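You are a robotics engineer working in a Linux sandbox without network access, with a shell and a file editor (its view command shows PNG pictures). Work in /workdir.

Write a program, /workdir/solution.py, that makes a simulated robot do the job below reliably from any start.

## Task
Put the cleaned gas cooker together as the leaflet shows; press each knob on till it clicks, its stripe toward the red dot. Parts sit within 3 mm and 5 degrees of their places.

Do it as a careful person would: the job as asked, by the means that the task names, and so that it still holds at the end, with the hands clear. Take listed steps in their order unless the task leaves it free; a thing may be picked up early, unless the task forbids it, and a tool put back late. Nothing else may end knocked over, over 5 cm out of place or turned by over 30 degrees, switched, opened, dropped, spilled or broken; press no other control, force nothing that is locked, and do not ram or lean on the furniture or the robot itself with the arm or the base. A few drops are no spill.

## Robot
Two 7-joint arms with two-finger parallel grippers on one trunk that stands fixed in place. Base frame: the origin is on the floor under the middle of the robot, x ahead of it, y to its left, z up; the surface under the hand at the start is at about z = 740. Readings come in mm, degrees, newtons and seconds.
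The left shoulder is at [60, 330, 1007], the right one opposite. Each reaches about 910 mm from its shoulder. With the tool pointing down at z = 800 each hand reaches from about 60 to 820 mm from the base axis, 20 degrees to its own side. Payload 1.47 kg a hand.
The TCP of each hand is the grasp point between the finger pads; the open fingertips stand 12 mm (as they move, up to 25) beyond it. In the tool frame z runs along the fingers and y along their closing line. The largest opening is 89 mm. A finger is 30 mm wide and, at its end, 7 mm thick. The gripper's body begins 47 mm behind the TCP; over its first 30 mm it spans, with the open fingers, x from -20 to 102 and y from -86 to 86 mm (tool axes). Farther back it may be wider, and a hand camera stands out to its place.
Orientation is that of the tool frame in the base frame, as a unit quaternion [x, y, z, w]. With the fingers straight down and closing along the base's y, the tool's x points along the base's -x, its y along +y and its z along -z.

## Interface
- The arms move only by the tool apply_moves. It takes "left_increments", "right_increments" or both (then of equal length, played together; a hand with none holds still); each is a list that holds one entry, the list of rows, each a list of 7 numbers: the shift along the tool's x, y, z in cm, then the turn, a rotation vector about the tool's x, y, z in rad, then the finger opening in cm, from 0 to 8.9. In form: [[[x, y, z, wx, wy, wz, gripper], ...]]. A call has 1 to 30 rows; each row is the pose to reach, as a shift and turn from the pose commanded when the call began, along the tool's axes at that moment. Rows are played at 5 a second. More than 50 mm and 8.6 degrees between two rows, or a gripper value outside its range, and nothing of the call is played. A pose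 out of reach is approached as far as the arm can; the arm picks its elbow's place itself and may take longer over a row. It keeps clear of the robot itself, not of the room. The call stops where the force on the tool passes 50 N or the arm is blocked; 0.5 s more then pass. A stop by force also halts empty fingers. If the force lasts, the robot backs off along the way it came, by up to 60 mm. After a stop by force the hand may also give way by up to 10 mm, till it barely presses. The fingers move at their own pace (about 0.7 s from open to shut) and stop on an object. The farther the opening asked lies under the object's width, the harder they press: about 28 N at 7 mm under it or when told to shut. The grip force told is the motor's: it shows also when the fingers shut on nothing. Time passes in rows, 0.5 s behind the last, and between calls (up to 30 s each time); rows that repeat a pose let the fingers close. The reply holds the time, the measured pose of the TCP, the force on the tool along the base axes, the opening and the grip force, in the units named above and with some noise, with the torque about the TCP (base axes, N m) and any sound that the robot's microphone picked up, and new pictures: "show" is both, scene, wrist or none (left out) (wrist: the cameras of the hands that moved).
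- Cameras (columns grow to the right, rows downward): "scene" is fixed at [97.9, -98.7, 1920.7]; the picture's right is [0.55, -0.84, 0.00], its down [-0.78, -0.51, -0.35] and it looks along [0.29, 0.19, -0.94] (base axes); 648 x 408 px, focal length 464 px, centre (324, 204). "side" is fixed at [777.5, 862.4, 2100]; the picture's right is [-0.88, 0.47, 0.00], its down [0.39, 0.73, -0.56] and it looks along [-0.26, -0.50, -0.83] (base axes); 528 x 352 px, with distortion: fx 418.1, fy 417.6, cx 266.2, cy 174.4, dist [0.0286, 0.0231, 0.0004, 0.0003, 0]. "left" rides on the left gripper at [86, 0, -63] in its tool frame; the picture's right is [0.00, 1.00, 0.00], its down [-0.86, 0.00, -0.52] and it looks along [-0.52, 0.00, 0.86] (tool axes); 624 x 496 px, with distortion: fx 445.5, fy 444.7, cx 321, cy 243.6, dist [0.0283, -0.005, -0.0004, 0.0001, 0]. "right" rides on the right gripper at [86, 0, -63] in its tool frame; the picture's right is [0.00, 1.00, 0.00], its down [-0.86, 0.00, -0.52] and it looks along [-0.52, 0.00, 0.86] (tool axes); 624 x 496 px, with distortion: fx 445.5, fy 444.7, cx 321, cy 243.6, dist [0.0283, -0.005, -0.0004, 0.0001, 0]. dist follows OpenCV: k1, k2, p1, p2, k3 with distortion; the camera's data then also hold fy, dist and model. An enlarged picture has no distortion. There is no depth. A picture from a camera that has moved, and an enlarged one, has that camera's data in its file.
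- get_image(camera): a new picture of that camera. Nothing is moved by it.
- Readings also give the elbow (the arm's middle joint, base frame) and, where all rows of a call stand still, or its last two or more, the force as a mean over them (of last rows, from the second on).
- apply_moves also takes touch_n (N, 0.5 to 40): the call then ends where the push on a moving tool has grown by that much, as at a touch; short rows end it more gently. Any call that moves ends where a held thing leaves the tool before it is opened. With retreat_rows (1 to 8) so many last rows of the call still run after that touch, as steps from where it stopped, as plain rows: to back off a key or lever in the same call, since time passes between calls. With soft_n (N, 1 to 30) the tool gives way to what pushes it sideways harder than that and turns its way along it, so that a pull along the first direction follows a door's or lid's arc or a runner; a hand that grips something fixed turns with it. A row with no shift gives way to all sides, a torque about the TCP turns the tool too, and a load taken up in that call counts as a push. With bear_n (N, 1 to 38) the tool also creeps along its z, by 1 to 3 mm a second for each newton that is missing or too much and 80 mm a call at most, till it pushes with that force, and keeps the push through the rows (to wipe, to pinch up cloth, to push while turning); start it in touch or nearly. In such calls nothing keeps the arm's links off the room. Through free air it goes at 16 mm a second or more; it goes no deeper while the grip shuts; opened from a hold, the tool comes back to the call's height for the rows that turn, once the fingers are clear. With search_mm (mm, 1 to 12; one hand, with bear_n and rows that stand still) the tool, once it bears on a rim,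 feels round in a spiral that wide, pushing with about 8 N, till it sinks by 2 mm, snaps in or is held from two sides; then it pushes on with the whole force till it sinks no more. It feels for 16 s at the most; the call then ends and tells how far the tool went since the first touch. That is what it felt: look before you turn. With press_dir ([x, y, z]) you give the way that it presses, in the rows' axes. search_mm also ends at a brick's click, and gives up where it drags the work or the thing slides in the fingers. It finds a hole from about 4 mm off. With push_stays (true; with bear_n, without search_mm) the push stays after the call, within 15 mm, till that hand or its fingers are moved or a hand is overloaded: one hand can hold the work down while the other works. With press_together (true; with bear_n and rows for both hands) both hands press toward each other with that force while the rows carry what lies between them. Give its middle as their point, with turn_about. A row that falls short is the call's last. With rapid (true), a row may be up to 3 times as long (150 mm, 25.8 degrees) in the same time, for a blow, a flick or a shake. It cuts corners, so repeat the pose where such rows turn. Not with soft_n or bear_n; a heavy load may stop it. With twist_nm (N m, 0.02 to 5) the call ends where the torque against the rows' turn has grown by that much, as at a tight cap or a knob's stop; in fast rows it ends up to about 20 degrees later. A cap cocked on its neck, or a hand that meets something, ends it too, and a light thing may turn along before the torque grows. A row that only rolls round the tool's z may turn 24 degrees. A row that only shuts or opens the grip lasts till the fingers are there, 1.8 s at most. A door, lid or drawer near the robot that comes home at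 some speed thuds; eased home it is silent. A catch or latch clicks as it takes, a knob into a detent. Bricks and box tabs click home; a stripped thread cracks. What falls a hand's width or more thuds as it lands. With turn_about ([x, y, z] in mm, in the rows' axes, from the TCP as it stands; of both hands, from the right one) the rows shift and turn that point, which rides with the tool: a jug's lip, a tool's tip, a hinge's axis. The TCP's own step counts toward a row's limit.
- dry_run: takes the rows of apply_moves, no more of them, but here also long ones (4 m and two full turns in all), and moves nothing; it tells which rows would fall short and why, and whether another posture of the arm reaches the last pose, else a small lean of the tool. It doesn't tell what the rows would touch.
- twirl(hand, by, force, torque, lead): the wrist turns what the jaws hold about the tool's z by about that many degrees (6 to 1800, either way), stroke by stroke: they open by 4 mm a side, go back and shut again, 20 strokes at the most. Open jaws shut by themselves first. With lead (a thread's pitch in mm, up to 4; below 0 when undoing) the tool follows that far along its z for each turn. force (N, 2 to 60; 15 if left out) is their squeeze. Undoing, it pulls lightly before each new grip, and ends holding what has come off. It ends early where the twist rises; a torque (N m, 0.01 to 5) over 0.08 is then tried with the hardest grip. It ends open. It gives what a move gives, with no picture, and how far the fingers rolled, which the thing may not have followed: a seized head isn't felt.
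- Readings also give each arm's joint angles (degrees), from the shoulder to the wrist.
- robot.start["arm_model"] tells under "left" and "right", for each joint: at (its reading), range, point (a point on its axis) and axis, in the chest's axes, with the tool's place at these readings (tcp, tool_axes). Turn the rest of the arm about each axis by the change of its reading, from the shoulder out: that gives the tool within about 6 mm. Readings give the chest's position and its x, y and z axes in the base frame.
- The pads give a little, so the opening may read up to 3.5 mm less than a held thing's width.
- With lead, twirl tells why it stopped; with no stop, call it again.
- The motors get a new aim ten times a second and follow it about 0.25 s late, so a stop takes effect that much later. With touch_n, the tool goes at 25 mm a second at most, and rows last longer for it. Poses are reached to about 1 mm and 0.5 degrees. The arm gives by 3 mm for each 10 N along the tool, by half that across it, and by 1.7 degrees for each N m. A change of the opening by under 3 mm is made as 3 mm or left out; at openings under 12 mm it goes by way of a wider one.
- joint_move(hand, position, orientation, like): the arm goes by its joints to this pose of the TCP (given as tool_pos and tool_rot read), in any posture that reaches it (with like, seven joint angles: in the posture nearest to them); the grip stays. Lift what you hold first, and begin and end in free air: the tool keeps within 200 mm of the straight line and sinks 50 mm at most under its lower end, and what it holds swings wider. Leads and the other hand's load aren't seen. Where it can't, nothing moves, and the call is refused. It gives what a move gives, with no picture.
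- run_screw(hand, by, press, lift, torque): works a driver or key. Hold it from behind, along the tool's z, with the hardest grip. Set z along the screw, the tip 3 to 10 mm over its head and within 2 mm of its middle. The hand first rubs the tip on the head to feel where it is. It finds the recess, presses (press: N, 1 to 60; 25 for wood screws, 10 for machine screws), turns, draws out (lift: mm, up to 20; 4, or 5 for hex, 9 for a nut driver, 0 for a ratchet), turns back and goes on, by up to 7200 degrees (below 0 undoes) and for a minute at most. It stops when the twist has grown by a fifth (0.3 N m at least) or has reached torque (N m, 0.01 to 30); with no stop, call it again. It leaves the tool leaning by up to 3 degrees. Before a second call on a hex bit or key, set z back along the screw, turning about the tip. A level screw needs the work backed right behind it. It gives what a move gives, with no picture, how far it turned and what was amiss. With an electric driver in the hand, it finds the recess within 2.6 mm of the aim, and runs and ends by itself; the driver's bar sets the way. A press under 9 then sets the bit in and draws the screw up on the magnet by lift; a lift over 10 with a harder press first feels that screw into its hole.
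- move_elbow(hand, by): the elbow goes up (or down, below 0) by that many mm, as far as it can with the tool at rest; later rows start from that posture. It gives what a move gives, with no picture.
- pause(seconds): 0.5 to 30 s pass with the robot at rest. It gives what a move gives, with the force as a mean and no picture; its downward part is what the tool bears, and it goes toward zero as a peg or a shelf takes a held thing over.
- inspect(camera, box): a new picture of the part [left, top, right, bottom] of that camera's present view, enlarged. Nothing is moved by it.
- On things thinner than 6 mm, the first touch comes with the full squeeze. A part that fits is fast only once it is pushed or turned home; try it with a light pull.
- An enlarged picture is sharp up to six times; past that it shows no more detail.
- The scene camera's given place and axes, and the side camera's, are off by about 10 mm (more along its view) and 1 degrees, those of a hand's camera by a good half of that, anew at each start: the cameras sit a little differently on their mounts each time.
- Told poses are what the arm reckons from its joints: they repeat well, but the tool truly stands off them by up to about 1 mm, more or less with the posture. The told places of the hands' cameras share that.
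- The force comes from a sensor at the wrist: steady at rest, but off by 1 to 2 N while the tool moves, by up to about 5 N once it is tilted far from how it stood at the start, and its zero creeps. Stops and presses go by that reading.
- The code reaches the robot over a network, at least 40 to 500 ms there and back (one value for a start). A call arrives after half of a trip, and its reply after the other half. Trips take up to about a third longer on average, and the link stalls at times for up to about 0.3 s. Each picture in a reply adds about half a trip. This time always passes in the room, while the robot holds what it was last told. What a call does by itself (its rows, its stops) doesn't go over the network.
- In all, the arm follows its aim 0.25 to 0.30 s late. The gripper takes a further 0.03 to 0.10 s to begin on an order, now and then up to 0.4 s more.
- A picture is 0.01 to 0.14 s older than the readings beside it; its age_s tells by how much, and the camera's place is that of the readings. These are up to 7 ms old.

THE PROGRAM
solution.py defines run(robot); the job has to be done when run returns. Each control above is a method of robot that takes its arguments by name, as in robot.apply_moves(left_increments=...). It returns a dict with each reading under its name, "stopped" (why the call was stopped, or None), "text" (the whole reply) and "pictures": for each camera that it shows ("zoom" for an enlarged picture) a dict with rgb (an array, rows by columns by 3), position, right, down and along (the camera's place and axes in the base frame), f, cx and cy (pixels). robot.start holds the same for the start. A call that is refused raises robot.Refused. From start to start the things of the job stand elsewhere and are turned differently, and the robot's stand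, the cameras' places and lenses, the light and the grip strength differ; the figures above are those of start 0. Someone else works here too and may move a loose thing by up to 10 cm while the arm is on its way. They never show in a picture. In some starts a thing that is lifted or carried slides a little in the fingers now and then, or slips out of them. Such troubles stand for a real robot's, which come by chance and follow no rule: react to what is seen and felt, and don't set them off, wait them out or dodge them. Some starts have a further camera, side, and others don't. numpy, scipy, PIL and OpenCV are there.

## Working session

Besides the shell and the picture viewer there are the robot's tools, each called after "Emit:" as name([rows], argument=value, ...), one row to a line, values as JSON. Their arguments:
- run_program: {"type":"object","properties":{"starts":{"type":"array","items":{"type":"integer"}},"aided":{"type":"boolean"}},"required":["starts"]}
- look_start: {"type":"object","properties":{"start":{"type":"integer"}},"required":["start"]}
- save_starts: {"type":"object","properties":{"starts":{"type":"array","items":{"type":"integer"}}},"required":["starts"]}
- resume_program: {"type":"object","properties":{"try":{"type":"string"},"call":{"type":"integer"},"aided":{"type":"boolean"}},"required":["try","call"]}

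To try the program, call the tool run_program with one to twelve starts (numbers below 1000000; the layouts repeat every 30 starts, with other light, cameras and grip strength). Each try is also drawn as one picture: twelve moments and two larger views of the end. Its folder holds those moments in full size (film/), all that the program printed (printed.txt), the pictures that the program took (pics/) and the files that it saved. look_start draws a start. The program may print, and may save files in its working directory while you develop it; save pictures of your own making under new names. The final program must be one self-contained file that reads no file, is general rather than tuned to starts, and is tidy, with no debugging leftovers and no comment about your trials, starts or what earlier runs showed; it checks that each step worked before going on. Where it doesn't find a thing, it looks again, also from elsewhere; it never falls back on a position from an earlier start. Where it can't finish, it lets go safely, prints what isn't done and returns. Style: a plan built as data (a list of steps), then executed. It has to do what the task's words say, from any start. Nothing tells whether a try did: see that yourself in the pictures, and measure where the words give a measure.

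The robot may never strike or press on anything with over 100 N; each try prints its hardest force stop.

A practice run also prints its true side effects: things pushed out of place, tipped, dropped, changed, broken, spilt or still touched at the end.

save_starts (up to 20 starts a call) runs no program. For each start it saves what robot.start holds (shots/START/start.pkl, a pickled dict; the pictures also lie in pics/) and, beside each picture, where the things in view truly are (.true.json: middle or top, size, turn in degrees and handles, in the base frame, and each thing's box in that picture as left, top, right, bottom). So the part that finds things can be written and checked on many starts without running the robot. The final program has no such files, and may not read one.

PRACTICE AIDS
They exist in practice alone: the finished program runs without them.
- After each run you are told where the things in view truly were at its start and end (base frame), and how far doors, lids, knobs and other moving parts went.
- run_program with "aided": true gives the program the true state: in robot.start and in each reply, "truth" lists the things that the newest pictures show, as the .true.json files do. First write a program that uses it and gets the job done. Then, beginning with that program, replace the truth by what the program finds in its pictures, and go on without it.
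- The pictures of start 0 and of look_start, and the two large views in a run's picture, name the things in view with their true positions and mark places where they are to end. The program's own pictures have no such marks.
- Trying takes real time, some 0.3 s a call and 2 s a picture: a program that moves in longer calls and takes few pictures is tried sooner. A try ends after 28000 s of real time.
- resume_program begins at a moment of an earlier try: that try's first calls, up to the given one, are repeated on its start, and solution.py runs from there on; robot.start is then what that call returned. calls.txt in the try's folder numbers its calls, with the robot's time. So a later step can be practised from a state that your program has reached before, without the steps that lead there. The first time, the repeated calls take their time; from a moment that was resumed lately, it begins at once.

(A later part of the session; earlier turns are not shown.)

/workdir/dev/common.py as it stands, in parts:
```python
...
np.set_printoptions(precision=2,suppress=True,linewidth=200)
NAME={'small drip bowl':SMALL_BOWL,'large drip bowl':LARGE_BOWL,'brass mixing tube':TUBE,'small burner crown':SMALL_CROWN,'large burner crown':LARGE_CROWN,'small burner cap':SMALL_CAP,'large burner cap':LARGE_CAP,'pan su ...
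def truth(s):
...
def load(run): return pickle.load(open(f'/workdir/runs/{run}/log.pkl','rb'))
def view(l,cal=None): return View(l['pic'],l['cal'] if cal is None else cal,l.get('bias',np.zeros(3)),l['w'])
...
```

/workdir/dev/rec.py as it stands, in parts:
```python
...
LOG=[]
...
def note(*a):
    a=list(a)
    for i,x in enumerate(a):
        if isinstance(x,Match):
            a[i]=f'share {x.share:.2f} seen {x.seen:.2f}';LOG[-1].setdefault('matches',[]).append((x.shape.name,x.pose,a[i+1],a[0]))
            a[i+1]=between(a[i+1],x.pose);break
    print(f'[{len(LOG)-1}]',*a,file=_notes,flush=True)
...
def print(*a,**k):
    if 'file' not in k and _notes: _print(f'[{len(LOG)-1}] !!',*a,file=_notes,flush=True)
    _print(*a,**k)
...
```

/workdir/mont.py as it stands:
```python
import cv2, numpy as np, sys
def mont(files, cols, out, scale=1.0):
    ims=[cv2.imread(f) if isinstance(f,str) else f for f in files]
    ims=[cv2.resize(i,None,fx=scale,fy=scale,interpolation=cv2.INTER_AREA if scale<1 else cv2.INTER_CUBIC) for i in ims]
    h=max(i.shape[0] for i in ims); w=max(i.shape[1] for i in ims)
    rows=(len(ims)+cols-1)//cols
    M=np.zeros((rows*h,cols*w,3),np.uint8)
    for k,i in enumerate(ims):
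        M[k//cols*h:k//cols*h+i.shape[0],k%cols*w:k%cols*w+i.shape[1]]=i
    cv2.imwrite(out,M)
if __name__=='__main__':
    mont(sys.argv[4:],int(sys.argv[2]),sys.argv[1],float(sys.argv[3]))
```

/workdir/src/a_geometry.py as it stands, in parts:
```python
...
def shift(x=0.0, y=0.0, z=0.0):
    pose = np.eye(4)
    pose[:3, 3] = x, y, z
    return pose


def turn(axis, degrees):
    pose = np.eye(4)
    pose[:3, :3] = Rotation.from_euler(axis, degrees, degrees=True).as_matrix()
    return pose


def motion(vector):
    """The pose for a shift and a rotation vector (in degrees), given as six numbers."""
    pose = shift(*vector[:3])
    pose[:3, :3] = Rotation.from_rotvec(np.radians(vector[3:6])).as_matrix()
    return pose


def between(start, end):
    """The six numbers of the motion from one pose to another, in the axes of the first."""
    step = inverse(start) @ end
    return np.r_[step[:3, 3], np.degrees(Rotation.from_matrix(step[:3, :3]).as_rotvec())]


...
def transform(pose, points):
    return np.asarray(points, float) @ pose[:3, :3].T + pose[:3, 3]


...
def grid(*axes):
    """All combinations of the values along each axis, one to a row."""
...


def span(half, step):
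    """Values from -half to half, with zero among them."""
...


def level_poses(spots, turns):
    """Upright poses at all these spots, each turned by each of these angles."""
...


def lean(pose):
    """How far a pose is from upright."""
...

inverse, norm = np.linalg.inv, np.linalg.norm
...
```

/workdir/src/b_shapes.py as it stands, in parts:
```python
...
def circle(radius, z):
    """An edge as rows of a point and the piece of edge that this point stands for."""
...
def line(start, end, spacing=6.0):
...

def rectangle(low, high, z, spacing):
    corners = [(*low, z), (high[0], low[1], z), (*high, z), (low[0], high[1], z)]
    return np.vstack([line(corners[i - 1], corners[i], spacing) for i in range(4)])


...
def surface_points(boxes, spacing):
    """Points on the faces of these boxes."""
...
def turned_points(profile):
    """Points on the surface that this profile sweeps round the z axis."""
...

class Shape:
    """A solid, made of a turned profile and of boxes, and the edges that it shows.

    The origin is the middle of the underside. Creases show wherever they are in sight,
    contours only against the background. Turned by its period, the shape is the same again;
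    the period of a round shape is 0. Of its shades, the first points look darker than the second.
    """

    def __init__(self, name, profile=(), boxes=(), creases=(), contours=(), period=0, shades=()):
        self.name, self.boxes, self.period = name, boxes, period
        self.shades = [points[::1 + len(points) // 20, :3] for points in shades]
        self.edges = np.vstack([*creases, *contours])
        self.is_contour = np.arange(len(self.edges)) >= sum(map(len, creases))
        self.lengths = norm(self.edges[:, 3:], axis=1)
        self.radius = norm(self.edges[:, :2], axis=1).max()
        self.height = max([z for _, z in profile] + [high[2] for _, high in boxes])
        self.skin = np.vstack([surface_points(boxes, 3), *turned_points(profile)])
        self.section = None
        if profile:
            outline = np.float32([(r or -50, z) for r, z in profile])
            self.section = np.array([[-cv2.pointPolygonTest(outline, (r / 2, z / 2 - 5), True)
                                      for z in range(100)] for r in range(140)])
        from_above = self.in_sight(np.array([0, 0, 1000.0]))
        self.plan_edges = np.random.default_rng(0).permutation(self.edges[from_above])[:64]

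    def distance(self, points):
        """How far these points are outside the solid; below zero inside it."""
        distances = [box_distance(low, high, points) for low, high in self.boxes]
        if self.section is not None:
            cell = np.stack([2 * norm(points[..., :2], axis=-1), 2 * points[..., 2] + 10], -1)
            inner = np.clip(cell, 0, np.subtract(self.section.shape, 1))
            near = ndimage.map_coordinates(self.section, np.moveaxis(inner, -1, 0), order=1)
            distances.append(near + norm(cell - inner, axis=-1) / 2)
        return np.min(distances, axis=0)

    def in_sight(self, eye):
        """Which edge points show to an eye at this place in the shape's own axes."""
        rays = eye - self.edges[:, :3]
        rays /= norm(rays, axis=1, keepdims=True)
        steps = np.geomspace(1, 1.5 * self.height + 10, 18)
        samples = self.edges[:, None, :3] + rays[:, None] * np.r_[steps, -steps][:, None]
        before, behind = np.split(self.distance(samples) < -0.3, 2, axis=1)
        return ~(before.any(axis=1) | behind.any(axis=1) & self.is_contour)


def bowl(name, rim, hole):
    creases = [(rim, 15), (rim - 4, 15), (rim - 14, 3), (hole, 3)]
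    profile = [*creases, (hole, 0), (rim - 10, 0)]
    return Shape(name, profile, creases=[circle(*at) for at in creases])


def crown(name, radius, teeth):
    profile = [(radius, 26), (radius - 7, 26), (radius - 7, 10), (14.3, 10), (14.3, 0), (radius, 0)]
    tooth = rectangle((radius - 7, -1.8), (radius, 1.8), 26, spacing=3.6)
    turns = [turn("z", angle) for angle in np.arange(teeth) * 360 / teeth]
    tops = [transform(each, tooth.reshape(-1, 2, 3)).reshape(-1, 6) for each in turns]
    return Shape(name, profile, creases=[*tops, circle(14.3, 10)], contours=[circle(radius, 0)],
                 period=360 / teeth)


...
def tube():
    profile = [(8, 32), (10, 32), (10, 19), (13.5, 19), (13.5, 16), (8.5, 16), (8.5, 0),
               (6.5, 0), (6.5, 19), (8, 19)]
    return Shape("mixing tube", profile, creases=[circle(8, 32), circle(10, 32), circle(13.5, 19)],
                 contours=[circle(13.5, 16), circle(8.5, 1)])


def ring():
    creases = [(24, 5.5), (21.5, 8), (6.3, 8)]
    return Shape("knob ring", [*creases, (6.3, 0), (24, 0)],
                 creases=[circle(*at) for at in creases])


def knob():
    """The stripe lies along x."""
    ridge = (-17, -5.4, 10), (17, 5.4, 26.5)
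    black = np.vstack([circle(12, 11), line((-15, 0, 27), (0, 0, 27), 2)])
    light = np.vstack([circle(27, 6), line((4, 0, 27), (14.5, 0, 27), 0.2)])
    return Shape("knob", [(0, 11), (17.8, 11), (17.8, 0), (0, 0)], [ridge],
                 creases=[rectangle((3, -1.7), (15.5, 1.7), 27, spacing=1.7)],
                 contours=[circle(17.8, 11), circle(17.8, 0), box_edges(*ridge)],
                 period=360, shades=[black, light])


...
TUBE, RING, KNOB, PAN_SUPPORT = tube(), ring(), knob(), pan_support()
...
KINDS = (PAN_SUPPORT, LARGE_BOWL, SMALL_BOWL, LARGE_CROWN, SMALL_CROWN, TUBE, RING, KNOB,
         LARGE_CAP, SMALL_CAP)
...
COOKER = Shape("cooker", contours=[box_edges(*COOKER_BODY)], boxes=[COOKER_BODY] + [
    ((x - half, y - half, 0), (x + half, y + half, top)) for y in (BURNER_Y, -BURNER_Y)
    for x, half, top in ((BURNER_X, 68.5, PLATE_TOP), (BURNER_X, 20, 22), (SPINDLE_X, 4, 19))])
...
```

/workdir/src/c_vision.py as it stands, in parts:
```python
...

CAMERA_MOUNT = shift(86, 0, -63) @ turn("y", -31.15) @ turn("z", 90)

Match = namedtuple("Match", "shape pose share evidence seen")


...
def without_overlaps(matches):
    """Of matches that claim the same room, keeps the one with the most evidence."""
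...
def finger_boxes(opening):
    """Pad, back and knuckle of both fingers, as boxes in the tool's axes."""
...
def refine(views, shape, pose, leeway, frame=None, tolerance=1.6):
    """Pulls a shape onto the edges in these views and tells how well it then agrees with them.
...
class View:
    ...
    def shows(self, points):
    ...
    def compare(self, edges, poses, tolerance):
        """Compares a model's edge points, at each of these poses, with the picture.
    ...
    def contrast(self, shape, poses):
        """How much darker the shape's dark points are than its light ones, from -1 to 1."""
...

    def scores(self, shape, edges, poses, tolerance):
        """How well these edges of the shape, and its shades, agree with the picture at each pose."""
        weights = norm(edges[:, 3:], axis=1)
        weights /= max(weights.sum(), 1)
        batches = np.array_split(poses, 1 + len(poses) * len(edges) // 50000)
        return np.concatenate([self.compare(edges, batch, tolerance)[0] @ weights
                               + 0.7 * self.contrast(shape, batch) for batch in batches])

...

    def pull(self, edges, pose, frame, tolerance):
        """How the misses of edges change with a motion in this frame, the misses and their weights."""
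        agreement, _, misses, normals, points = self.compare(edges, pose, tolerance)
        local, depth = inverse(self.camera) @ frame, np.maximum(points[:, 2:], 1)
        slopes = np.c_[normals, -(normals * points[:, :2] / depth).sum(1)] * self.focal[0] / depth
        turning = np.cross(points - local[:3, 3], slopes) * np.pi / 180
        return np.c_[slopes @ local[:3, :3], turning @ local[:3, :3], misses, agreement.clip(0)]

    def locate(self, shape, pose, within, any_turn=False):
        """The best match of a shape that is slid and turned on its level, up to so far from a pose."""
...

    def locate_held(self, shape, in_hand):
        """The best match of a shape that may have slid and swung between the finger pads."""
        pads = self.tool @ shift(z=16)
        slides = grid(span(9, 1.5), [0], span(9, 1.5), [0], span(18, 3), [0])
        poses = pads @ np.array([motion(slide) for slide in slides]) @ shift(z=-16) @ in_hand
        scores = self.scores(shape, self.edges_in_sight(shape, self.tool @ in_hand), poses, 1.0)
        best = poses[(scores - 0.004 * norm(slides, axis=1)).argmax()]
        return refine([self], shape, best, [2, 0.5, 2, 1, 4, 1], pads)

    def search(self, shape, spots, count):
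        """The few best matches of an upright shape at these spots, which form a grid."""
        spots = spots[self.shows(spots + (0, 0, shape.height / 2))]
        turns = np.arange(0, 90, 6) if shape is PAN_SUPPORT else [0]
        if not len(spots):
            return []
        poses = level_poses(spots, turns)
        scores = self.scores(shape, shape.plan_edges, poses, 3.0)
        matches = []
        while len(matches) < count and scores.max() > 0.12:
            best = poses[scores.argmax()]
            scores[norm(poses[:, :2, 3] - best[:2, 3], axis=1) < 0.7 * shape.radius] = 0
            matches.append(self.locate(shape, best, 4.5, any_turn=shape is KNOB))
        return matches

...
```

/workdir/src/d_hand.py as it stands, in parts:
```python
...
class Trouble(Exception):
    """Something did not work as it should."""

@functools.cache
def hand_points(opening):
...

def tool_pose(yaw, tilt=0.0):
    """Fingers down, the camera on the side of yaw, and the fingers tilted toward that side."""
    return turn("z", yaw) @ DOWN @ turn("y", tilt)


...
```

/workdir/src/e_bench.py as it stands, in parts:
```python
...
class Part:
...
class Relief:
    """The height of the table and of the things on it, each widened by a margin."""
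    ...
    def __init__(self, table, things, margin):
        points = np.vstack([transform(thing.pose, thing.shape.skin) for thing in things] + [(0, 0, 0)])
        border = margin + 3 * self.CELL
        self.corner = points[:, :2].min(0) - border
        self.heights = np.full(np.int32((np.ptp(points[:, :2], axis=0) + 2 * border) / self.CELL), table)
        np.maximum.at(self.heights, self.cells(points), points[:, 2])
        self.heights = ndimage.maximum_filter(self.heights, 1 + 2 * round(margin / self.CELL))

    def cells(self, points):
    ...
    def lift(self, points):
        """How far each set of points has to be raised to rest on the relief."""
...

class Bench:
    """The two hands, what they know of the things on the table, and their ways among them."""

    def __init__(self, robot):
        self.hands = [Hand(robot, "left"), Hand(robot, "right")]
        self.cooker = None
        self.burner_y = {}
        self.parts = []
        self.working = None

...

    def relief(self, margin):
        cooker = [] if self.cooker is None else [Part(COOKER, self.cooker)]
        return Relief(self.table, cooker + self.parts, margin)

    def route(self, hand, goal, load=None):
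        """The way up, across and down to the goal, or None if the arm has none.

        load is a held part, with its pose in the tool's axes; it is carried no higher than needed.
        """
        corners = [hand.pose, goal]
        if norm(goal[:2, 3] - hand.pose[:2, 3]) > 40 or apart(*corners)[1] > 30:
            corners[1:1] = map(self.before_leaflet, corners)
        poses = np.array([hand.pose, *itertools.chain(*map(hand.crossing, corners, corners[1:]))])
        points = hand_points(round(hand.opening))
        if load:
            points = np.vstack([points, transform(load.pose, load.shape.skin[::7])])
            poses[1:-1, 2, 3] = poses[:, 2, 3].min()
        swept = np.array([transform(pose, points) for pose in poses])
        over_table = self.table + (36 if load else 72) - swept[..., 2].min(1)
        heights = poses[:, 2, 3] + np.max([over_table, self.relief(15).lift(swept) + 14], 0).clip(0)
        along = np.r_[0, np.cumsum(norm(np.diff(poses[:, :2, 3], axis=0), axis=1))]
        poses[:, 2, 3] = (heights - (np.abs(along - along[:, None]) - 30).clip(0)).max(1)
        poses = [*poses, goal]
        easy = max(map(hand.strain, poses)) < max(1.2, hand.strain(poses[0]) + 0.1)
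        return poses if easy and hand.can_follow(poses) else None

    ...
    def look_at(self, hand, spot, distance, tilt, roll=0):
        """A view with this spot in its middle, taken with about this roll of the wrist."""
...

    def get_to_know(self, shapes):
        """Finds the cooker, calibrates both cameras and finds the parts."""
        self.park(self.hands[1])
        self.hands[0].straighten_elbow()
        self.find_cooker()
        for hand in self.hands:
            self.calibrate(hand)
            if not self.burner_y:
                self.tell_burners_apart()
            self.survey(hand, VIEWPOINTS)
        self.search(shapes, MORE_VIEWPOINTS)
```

View /workdir/v/a.png

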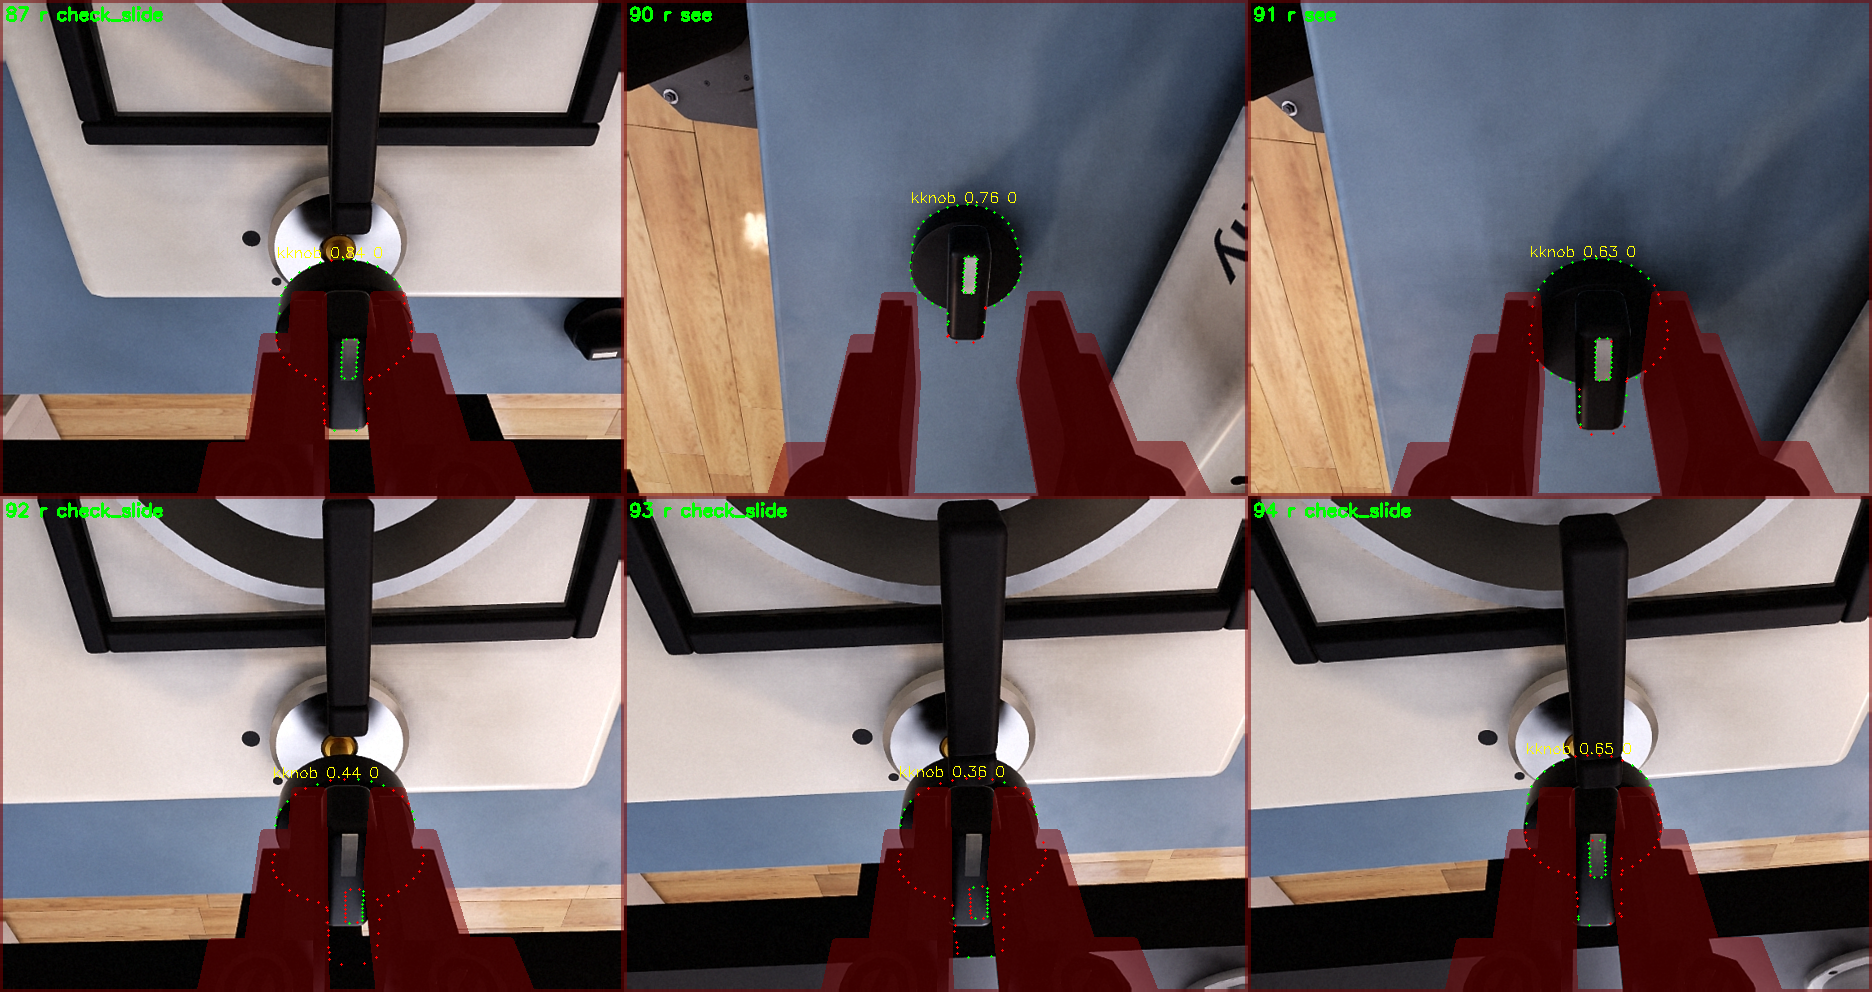

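```bash
cd /workdir && cp -r src src_v1 && python3 - <<'E'
def sub(f,a,b):
    s=open(f).read(); assert s.count(a)==1,(f,a,s.count(a)); open(f,'w').write(s.replace(a,b))
def rep(f,start,end,new):
    s=open(f).read();a=s.index(start);b=s.index(end,a) if end else len(s);open(f,'w').write(s[:a]+new+s[b:])
# ---------------- shapes
rep('src/b_shapes.py','class Shape:','    def distance(','''class Shape:
    """A solid, made of a turned profile and of boxes, and the edges that it shows.

    The origin is the middle of the underside. Creases show wherever they are in sight, contours
    only against the background, and cylinders (radius, low, high) show their two sides. Turned by
    its period, the shape is the same again; the period of a round shape is 0. Of its shades,
    the first points look darker than the second.
    """

    def __init__(self, name, profile=(), boxes=(), creases=(), contours=(), cylinders=(),
                 period=0, shades=()):
        self.name, self.boxes, self.cylinders, self.period = name, boxes, cylinders, period
        self.shades = [points[::1 + len(points) // 20, :3] for points in shades]
        edges = np.vstack([*creases, *contours])
        order = np.random.default_rng(0).permutation(len(edges))
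        self.edges, self.is_contour = edges[order], order >= sum(map(len, creases))
        self.skin = np.vstack([surface_points(boxes, 3), *turned_points(profile)])
        self.radius, self.height = norm(self.skin[:, :2], axis=1).max(), self.skin[:, 2].max()
        self.section = None
        if profile:
            outline = np.float32([(r or -50, z) for r, z in profile])
            self.section = np.array([[-cv2.pointPolygonTest(outline, (r / 2, z / 2 - 5), True)
                                      for z in range(100)] for r in range(140)])
        self.plan_edges = self.edges_seen_from(np.array([0, 0, 1000.0]))[:64]

''')
rep('src/b_shapes.py','    def in_sight(','def bowl(','''    def sides(self, eye):
        """The straight outlines of the cylinders, for an eye that isn't nearly over them."""
        out = norm(eye[:2])
        for (radius, low, high), side in itertools.product(self.cylinders, (1, -1)):
            if out > max(radius, 0.5 * abs(eye[2])):
                angle = np.arctan2(eye[1], eye[0]) + side * np.arccos(radius / out)
                x, y = radius * np.cos(angle), radius * np.sin(angle)
                yield line((x, y, low), (x, y, high), 3)

    def edges_seen_from(self, eye, most=None):
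        """The edges that show to an eye at this place in the shape's axes, or a sample of them."""
        edges, is_contour = self.edges[:most], self.is_contour[:most]
        edges = np.vstack([edges * np.repeat([1, len(self.edges) / len(edges)], 3), *self.sides(eye)])
        is_contour = np.r_[is_contour, np.ones(len(edges) - len(is_contour), bool)]
        rays = eye - edges[:, :3]
        rays /= norm(rays, axis=1, keepdims=True)
        steps = np.geomspace(1, 1.5 * max(self.height, self.radius) + 10, 18)
        samples = edges[:, None, :3] + rays[:, None] * np.r_[steps, -steps][:, None]
        before, behind = np.split(self.distance(samples) < -0.3, 2, axis=1)
        return edges[~(before.any(axis=1) | behind.any(axis=1) & is_contour)]

    def attitudes(self, step):
        """All ways in which the shape may lie round its middle, about this far apart at its rim."""
        angle = np.degrees(step / np.hypot(self.radius, self.height / 2))
        spins = np.arange(0, min(self.period, 180), angle) if self.period >= 90 else [0]
        for tilt in np.linspace(0, 180, round(180 / angle) + 1):
            count = max(1, round(360 / angle * np.sin(np.radians(tilt))))
            for bearing, spin in itertools.product(np.arange(count) * 360 / count, spins):
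                yield turn("zyz", (spin - bearing, tilt, bearing)) @ shift(z=-self.height / 2)


''')
sub('src/b_shapes.py','''contours=[circle(radius, 0)],
                 period=360 / teeth)''','''contours=[circle(radius, 0)],
                 cylinders=[(radius, 0, 26)], period=360 / teeth)''')
sub('src/b_shapes.py','''    return Shape("mixing tube", profile, creases=[circle(8, 32), circle(10, 32), circle(13.5, 19)],
                 contours=[circle(13.5, 16), circle(8.5, 1)])''','''    creases = [(8, 32), (10, 32), (13.5, 19), (13.5, 16), (8.5, 0.5), (6.5, 0)]
    return Shape("mixing tube", profile, creases=[circle(*at) for at in creases],
                 cylinders=[(10, 19, 32), (8.5, 0, 16)])''')
sub('src/b_shapes.py','''    creases = [(24, 5.5), (21.5, 8), (6.3, 8)]
    return Shape("knob ring", [*creases, (6.3, 0), (24, 0)],
                 creases=[circle(*at) for at in creases])''','''    profile = [(24, 0), (24, 5.5), (21.5, 8), (6.3, 8), (6.3, 0)]
    return Shape("knob ring", profile, creases=[circle(*at) for at in profile])''')
sub('src/b_shapes.py','''                 period=360, shades''','''                 cylinders=[(17.8, 0, 11)], period=360, shades''')
# ---------------- vision
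f='src/c_vision.py'
rep(f,'    def scores(','    def pull(','''    def agreed(self, edges, poses, tolerance):
        """The length of these edges that agrees with the picture, at each pose."""
        batches = np.array_split(poses, 1 + len(poses) * len(edges) // 50000)
        agreement = np.concatenate([self.compare(edges, batch, tolerance)[0] for batch in batches])
        return agreement @ norm(edges[:, 3:], axis=1)

    def scores(self, shape, edges, poses, tolerance):
        """How well these edges of the shape, and its shades, agree with the picture at each pose."""
        return (self.agreed(edges, poses, tolerance) / max(length(edges), 1)
                + 0.7 * self.contrast(shape, poses))

    def edges_in_sight(self, shape, pose, most=None):
        return shape.edges_seen_from(transform(inverse(pose), self.camera[:3, 3]), most)

''')
rep(f,'    def locate_held(','    def search(','''    def locate_held(self, shape, in_hand):
        """The best match of a shape that may have slid and swung between the finger pads."""
        pads, pose = self.tool @ PADS, self.tool @ in_hand
        slides = grid(span(9, 1.5), [0], span(12, 1.5), [0], span(18, 3), [0])
        poses = pads @ np.array([motion(slide) for slide in slides]) @ inverse(pads) @ pose
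        likeliest = np.argsort(-self.agreed(self.edges_in_sight(shape, pose), poses, 1.0))[:6]
        unmoved, *slid = (refine([self], shape, each, [2, 0.5, 2, 1, 4, 1], pads)
                          for each in [pose, *poses[likeliest]])
        best = max(slid, key=lambda match: match.evidence)
        return best if best.share > unmoved.share + 0.1 else unmoved

''')
sub(f,'''turn("z", 90)

Match''','''turn("z", 90)
PADS = shift(z=16)

Match''')
sub('src/b_shapes.py','''def rectangle(''','''def length(edges):
    return norm(edges[:, 3:], axis=1).sum()


def rectangle(''')
# ---------------- hand
rep('src/d_hand.py','@functools.cache','def tool_pose','''def hand_boxes(opening):
    """The fingers, their links, the camera and the wrist, as boxes in the tool's axes."""
    links = opening / 2 + 42
    return [*finger_boxes(opening), ((-20, -links, -77), (20, links, -47)),
            ((20, -16, -85), (104, 16, -44)), ((-40, -60, -150), (40, 60, -77)),
            ((-50, -50, -300), (50, 50, -150))]


@functools.cache
def hand_points(opening):
    return np.vstack([surface_points([box], max(11, norm(np.subtract(*box)) / 5))
                      for box in hand_boxes(opening)])


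''')
E
cat > dev/t5.py <<'E'
# replays the matches of a run with the present code
from common import *
SH={s.name:s for s in KINDS}
import collections
R=collections.defaultdict(list)
for run in sys.argv[1:]:
    for i,l in enumerate(load(run)):
        for name,pose,exp,tag in l.get('matches',[]):
            if tag=='seat1': continue
            v=view(l);s=SH[name]
            if tag=='held': m=v.locate_held(s,inverse(v.tool)@exp)
            else: m=v.locate(s,exp,12 if tag=='see' else 4)
            d=between(pose,m.pose);R[tag,name.split()[-1]].append(m.share)
            if norm(d[:3])>1 or norm(d[3:])>2 or m.share<0.5: print(run,i,tag,name,round(m.share,2),'vs old',d,'vs expected',between(exp,m.pose))
for k in sorted(R): print(k,len(R[k]),np.round([min(R[k]),np.median(R[k])],2))
E
cd dev && python3 t5.py 014_start0 014_start1 014_start2 014_start3; python3 -c "
from common import *
for s in KINDS: print(s.name,round(s.radius,1),s.height,len(s.edges),len(s.skin),len(list(s.attitudes(7))))"
```

```text
014_start0 92 held knob 0.87 vs old [ -3.85  -0.15 -11.17  -1.06   6.3   -1.57] vs expected [-0.27  0.4  -1.22  0.15 -1.89 -1.17]
014_start0 93 held knob 0.84 vs old [-2.94 -0.08 -9.11 -1.56  8.75 -2.93] vs expected [ -3.94  -0.08 -11.02  -0.68   7.67  -1.23]
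014_start0 94 held knob 0.66 vs old [ 0.01  0.09  0.58  0.23  3.09 -0.27] vs expected [-3.07 -0.05 -9.31 -0.22  8.42 -0.38]
014_start1 78 held knob 0.82 vs old [0.59 0.   1.6  0.11 2.89 0.43] vs expected [-0.15  0.12  0.56 -0.05  0.87 -0.14]
014_start3 38 see large burner crown 0.06 vs old [-0.  0.  0.  0.  0. -0.] vs expected [-3.59  9.2   0.    0.    0.   -2.04]
014_start3 67 seat0 large burner cap 0.5 vs old [ 0.  0.  0.  0.  0. -0.] vs expected [ 2.59 -0.39  0.    0.    0.   -0.  ]
014_start3 83 held pan support 0.62 vs old [-0.92 -0.63  0.55  0.88 -0.51  0.37] vs expected [ 0.32 -0.04  0.59 -0.09 -0.65  0.33]
014_start3 88 held knob ring 0.68 vs old [ 1.1   0.06  0.9  -0.08 -0.94 -0.01] vs expected [ 0.83 -0.15  0.99  0.14  0.08 -0.02]
014_start3 97 held knob 0.92 vs old [ 0.58 -0.04  1.74  0.04  3.44  0.36] vs expected [ 0.11 -0.09  0.79 -0.28  0.74  0.03]
014_start3 98 held knob 0.65 vs old [0.22 0.02 1.32 0.13 3.05 0.23] vs expected [ 0.35 -0.09  0.77 -0.26  0.18  0.03]
014_start3 99 held knob 0.67 vs old [ 0.41 -0.01  1.46  0.2   1.67  0.62] vs expected [ 0.46 -0.13  0.94 -0.27  0.35  0.25]
014_start3 105 held knob 0.62 vs old [ 2.4  -0.08  4.05 -0.13  4.42  0.44] vs expected [ 1.43 -0.06  0.84 -0.21 -5.61  0.04]
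('held', 'bowl') 8 [0.69 0.81]
('held', 'cap') 17 [0.66 0.78]
('held', 'crown') 12 [0.8  0.83]
('held', 'knob') 15 [0.62 0.83]
('held', 'ring') 10 [0.62 0.77]
('held', 'support') 10 [0.52 0.61]
('held', 'tube') 8 [0.74 0.77]
('seat0', 'bowl') 8 [0.66 0.71]
('seat0', 'cap') 8 [0.5  0.64]
('seat0', 'crown') 8 [0.8  0.88]
('seat0', 'knob') 8 [0.58 0.61]
('seat0', 'ring') 8 [0.58 0.64]
('seat0', 'support') 8 [0.57 0.62]
('seat0', 'tube') 8 [0.7  0.75]
('see', 'bowl') 16 [0.75 0.81]
('see', 'cap') 26 [0.63 0.76]
('see', 'crown') 19 [0.06 0.87]
('see', 'knob') 16 [0.62 0.72]
('see', 'ring') 16 [0.7  0.79]
('see', 'support') 16 [0.58 0.66]
('see', 'tube') 16 [0.74 0.82]
pan support 107.5 60.0 688 4368 82992
large drip bowl 61.0 15.0 380 2993 983
small drip bowl 52.0 15.0 319 2252 723
large burner crown 29.5 26.0 279 1436 259
small burner crown 25.5 26.0 247 1146 214
mixing tube 13.5 32.0 123 589 108
knob ring 24.0 8.0 171 581 156
knob 17.8 26.5 134 747 1280
large burner cap 29.5 15.5 118 1003 245
small burner cap 25.5 15.5 102 834 184
```

```bash
cd /workdir && python3 - <<'E'
def sub(f,a,b):
    s=open(f).read(); assert s.count(a)==1,(f,a,s.count(a)); open(f,'w').write(s.replace(a,b))
def rep(f,start,end,new):
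    s=open(f).read();a=s.index(start);b=s.index(end,a) if end else len(s);open(f,'w').write(s[:a]+new+s[b:])
f='src/b_shapes.py'
rep(f,'    def attitudes(','def bowl(','''    def attitudes(self, step):
        """The ways in which the shape may lie round its middle, about this far apart at its rim."""
        angle = np.degrees(step / np.hypot(self.radius, self.height / 2))
        spins = np.arange(0, min(self.period, 180), angle) if self.period >= 90 else [0]
        steepest = 180 if self.radius < 40 else 54
        for tilt in np.linspace(0, steepest, round(steepest / angle) + 1):
            count = max(1, round(360 / angle * np.sin(np.radians(tilt))))
            for bearing, spin in itertools.product(np.arange(count) * 360 / count, spins):
                yield turn("zyz", (spin - bearing, tilt, bearing)) @ shift(z=-self.height / 2)


''')
sub(f,'''        self.skin = np.vstack([surface_points(boxes, 3), *turned_points(profile)])
''','''        self.skin = shuffle(np.vstack([surface_points(boxes, 3), *turned_points(profile)]))
''')
sub(f,'''        order = np.random.default_rng(0).permutation(len(edges))
''','''        shuffle = np.random.default_rng(0).permutation
        order = shuffle(len(edges))
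''')
f='src/e_bench.py'
sub(f,'''        self.heights = ndimage.maximum_filter(self.heights, 1 + 2 * round(margin / self.CELL))
''','''        self.heights = ndimage.maximum_filter(self.heights, 5 + 2 * round(margin / self.CELL))
        self.heights = ndimage.minimum_filter(self.heights, 5)
''')
sub(f,"border = margin + 3 * self.CELL","border = margin + 6 * self.CELL")
sub(f,"load.shape.skin[::7]","load.shape.skin[:400]")
rep(f,'    def relief(','    def route(','''    def relief(self, margin, parts=None):
        cooker = [] if self.cooker is None else [Part(COOKER, self.cooker)]
        return Relief(self.table, cooker + (self.parts if parts is None else parts), margin)

''')
sub(f,'''class Bench:
''','''def middle(thing):
    return transform(thing.pose, (0, 0, thing.shape.height / 2))


def resting_matches(views, shape, reliefs, spot, within):
    """Matches of a shape that rests, any way up, on one of these reliefs near the spot."""
    step = max(within / 26, shape.radius / 13, 2.5)
    spots = spot + grid(span(within, step), span(within, step), [0])
    guesses = []
    for attitude in shape.attitudes(max(1.6 * step, 6)):
        skins = np.float32(spots[:, None] + transform(attitude, shape.skin[:100]))
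        resting = np.unique(np.vstack([spots + np.outer(relief.lift(skins), (0, 0, 1))
                                       for relief in reliefs]), axis=0)
        poses, scores = level_poses(resting, [0]) @ attitude, np.zeros(len(resting))
        for view in views:
            edges = view.edges_in_sight(shape, shift(*spot) @ attitude, most=64)
            scores += view.agreed(edges, poses, 0.7 * step) - 0.25 * length(edges)
            best = np.argsort(-scores)[:200]
            poses, scores = poses[best], scores[best]
        guesses += zip(scores[:6], poses[:6])
    tried, matches = [], []
    for _, pose in sorted(guesses, key=lambda guess: -guess[0]):
        place = middle(Part(shape, pose))
        if len(tried) < 80 and sum(norm(place - other) < within / 10 for other in tried) < 8:
            tried.append(place)
            for spin in (0, 180) if shape is KNOB else (0,):
                match = Part(shape, pose @ turn("z", spin))
                for tolerance in (step, 1.2):
                    leeway = [3, 3, 2, 6, 6, 6 * bool(shape.period)]
                    frame = match.pose @ shift(z=shape.height / 2)
                    match = refine(views, shape, match.pose, leeway, frame, tolerance)
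                matches.append(match)
    return matches


class Bench:
''')
sub(f,'''    def get_to_know(''','''    def hunt(self, hand, shape, spot, within):
        """Looks at a spot from two sides for a part that may lie any way up; the best matches first."""
        distance, tilt = (330, 15) if within > 30 else (140 + 1.5 * shape.radius, 5)
        views = [self.look_at(hand, spot, distance, tilt, roll) for roll in (-70, 70)]
        fitted = [part for part in self.parts if part.fitted]
        there = [part for part in self.parts if not part.fitted and norm(middle(part) - spot) < 300
                 and refine(views, part.shape, part.pose, [2, 2, 0, 0, 0, 0]).share > 0.35]
        solid = self.relief(-3, fitted + there)
        matches = resting_matches(views, shape, [self.relief(-3), self.relief(-3, fitted)], spot, within)
        note_hunt(views, shape, spot, within, self, matches)
        return without_overlaps(match for match in matches if match.share > 0.3
                                and solid.lift(transform(match.pose, shape.skin)) < 4)

    def find_again(self, shape, last_seen):
        """Looks for a part where it was last seen, then farther and farther off; notes it if found."""
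        others = transform(self.cooker, grid((-200, 20, 240), span(550, 220), [0]))
        for spot in [last_seen, *sorted(others, key=lambda other: norm(other - last_seen))]:
            spot = np.r_[spot[:2], self.table + 30]
            hand = min(self.hands, key=lambda hand: norm(spot - hand.shoulder) - 90 * (hand is self.working))
            with contextlib.suppress(Trouble):
                for rough in self.hunt(hand, shape, spot, 130)[:3]:
                    for match in self.hunt(hand, shape, middle(rough), 10)[:1]:
                        note('found', shape.name, match, rough.pose, round(rough.share, 2), middle(match), round(lean(match.pose)))
                        if match.share > 0.45:
                            self.parts.append(Part(shape, match.pose))
                            return
        raise Trouble("it was not found")

    def get_to_know(''')
E
cat >> dev/rec.py <<'E'
def note_hunt(views, shape, spot, within, bench, matches):
    LOG[-1]['hunt']=dict(shape=shape.name,spot=spot,within=within,cooker=bench.cooker,parts=[(p.shape.name,p.pose,p.fitted) for p in bench.parts],n=len(views))
    note('hunt',shape.name,spot,within,[(middle(m),round(lean(m.pose)),round(m.share,2),round(m.evidence)) for m in without_overlaps(matches)[:3]],'truth',[(t['centre']) for t in (LOG[-1]['truth'] or []) if shape.name in t['name'].replace('chrome knob ring','chrome knob_ring' if shape is KNOB else 'chrome knob ring').replace('knob_','')])
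E
```

```text
(no output)
```

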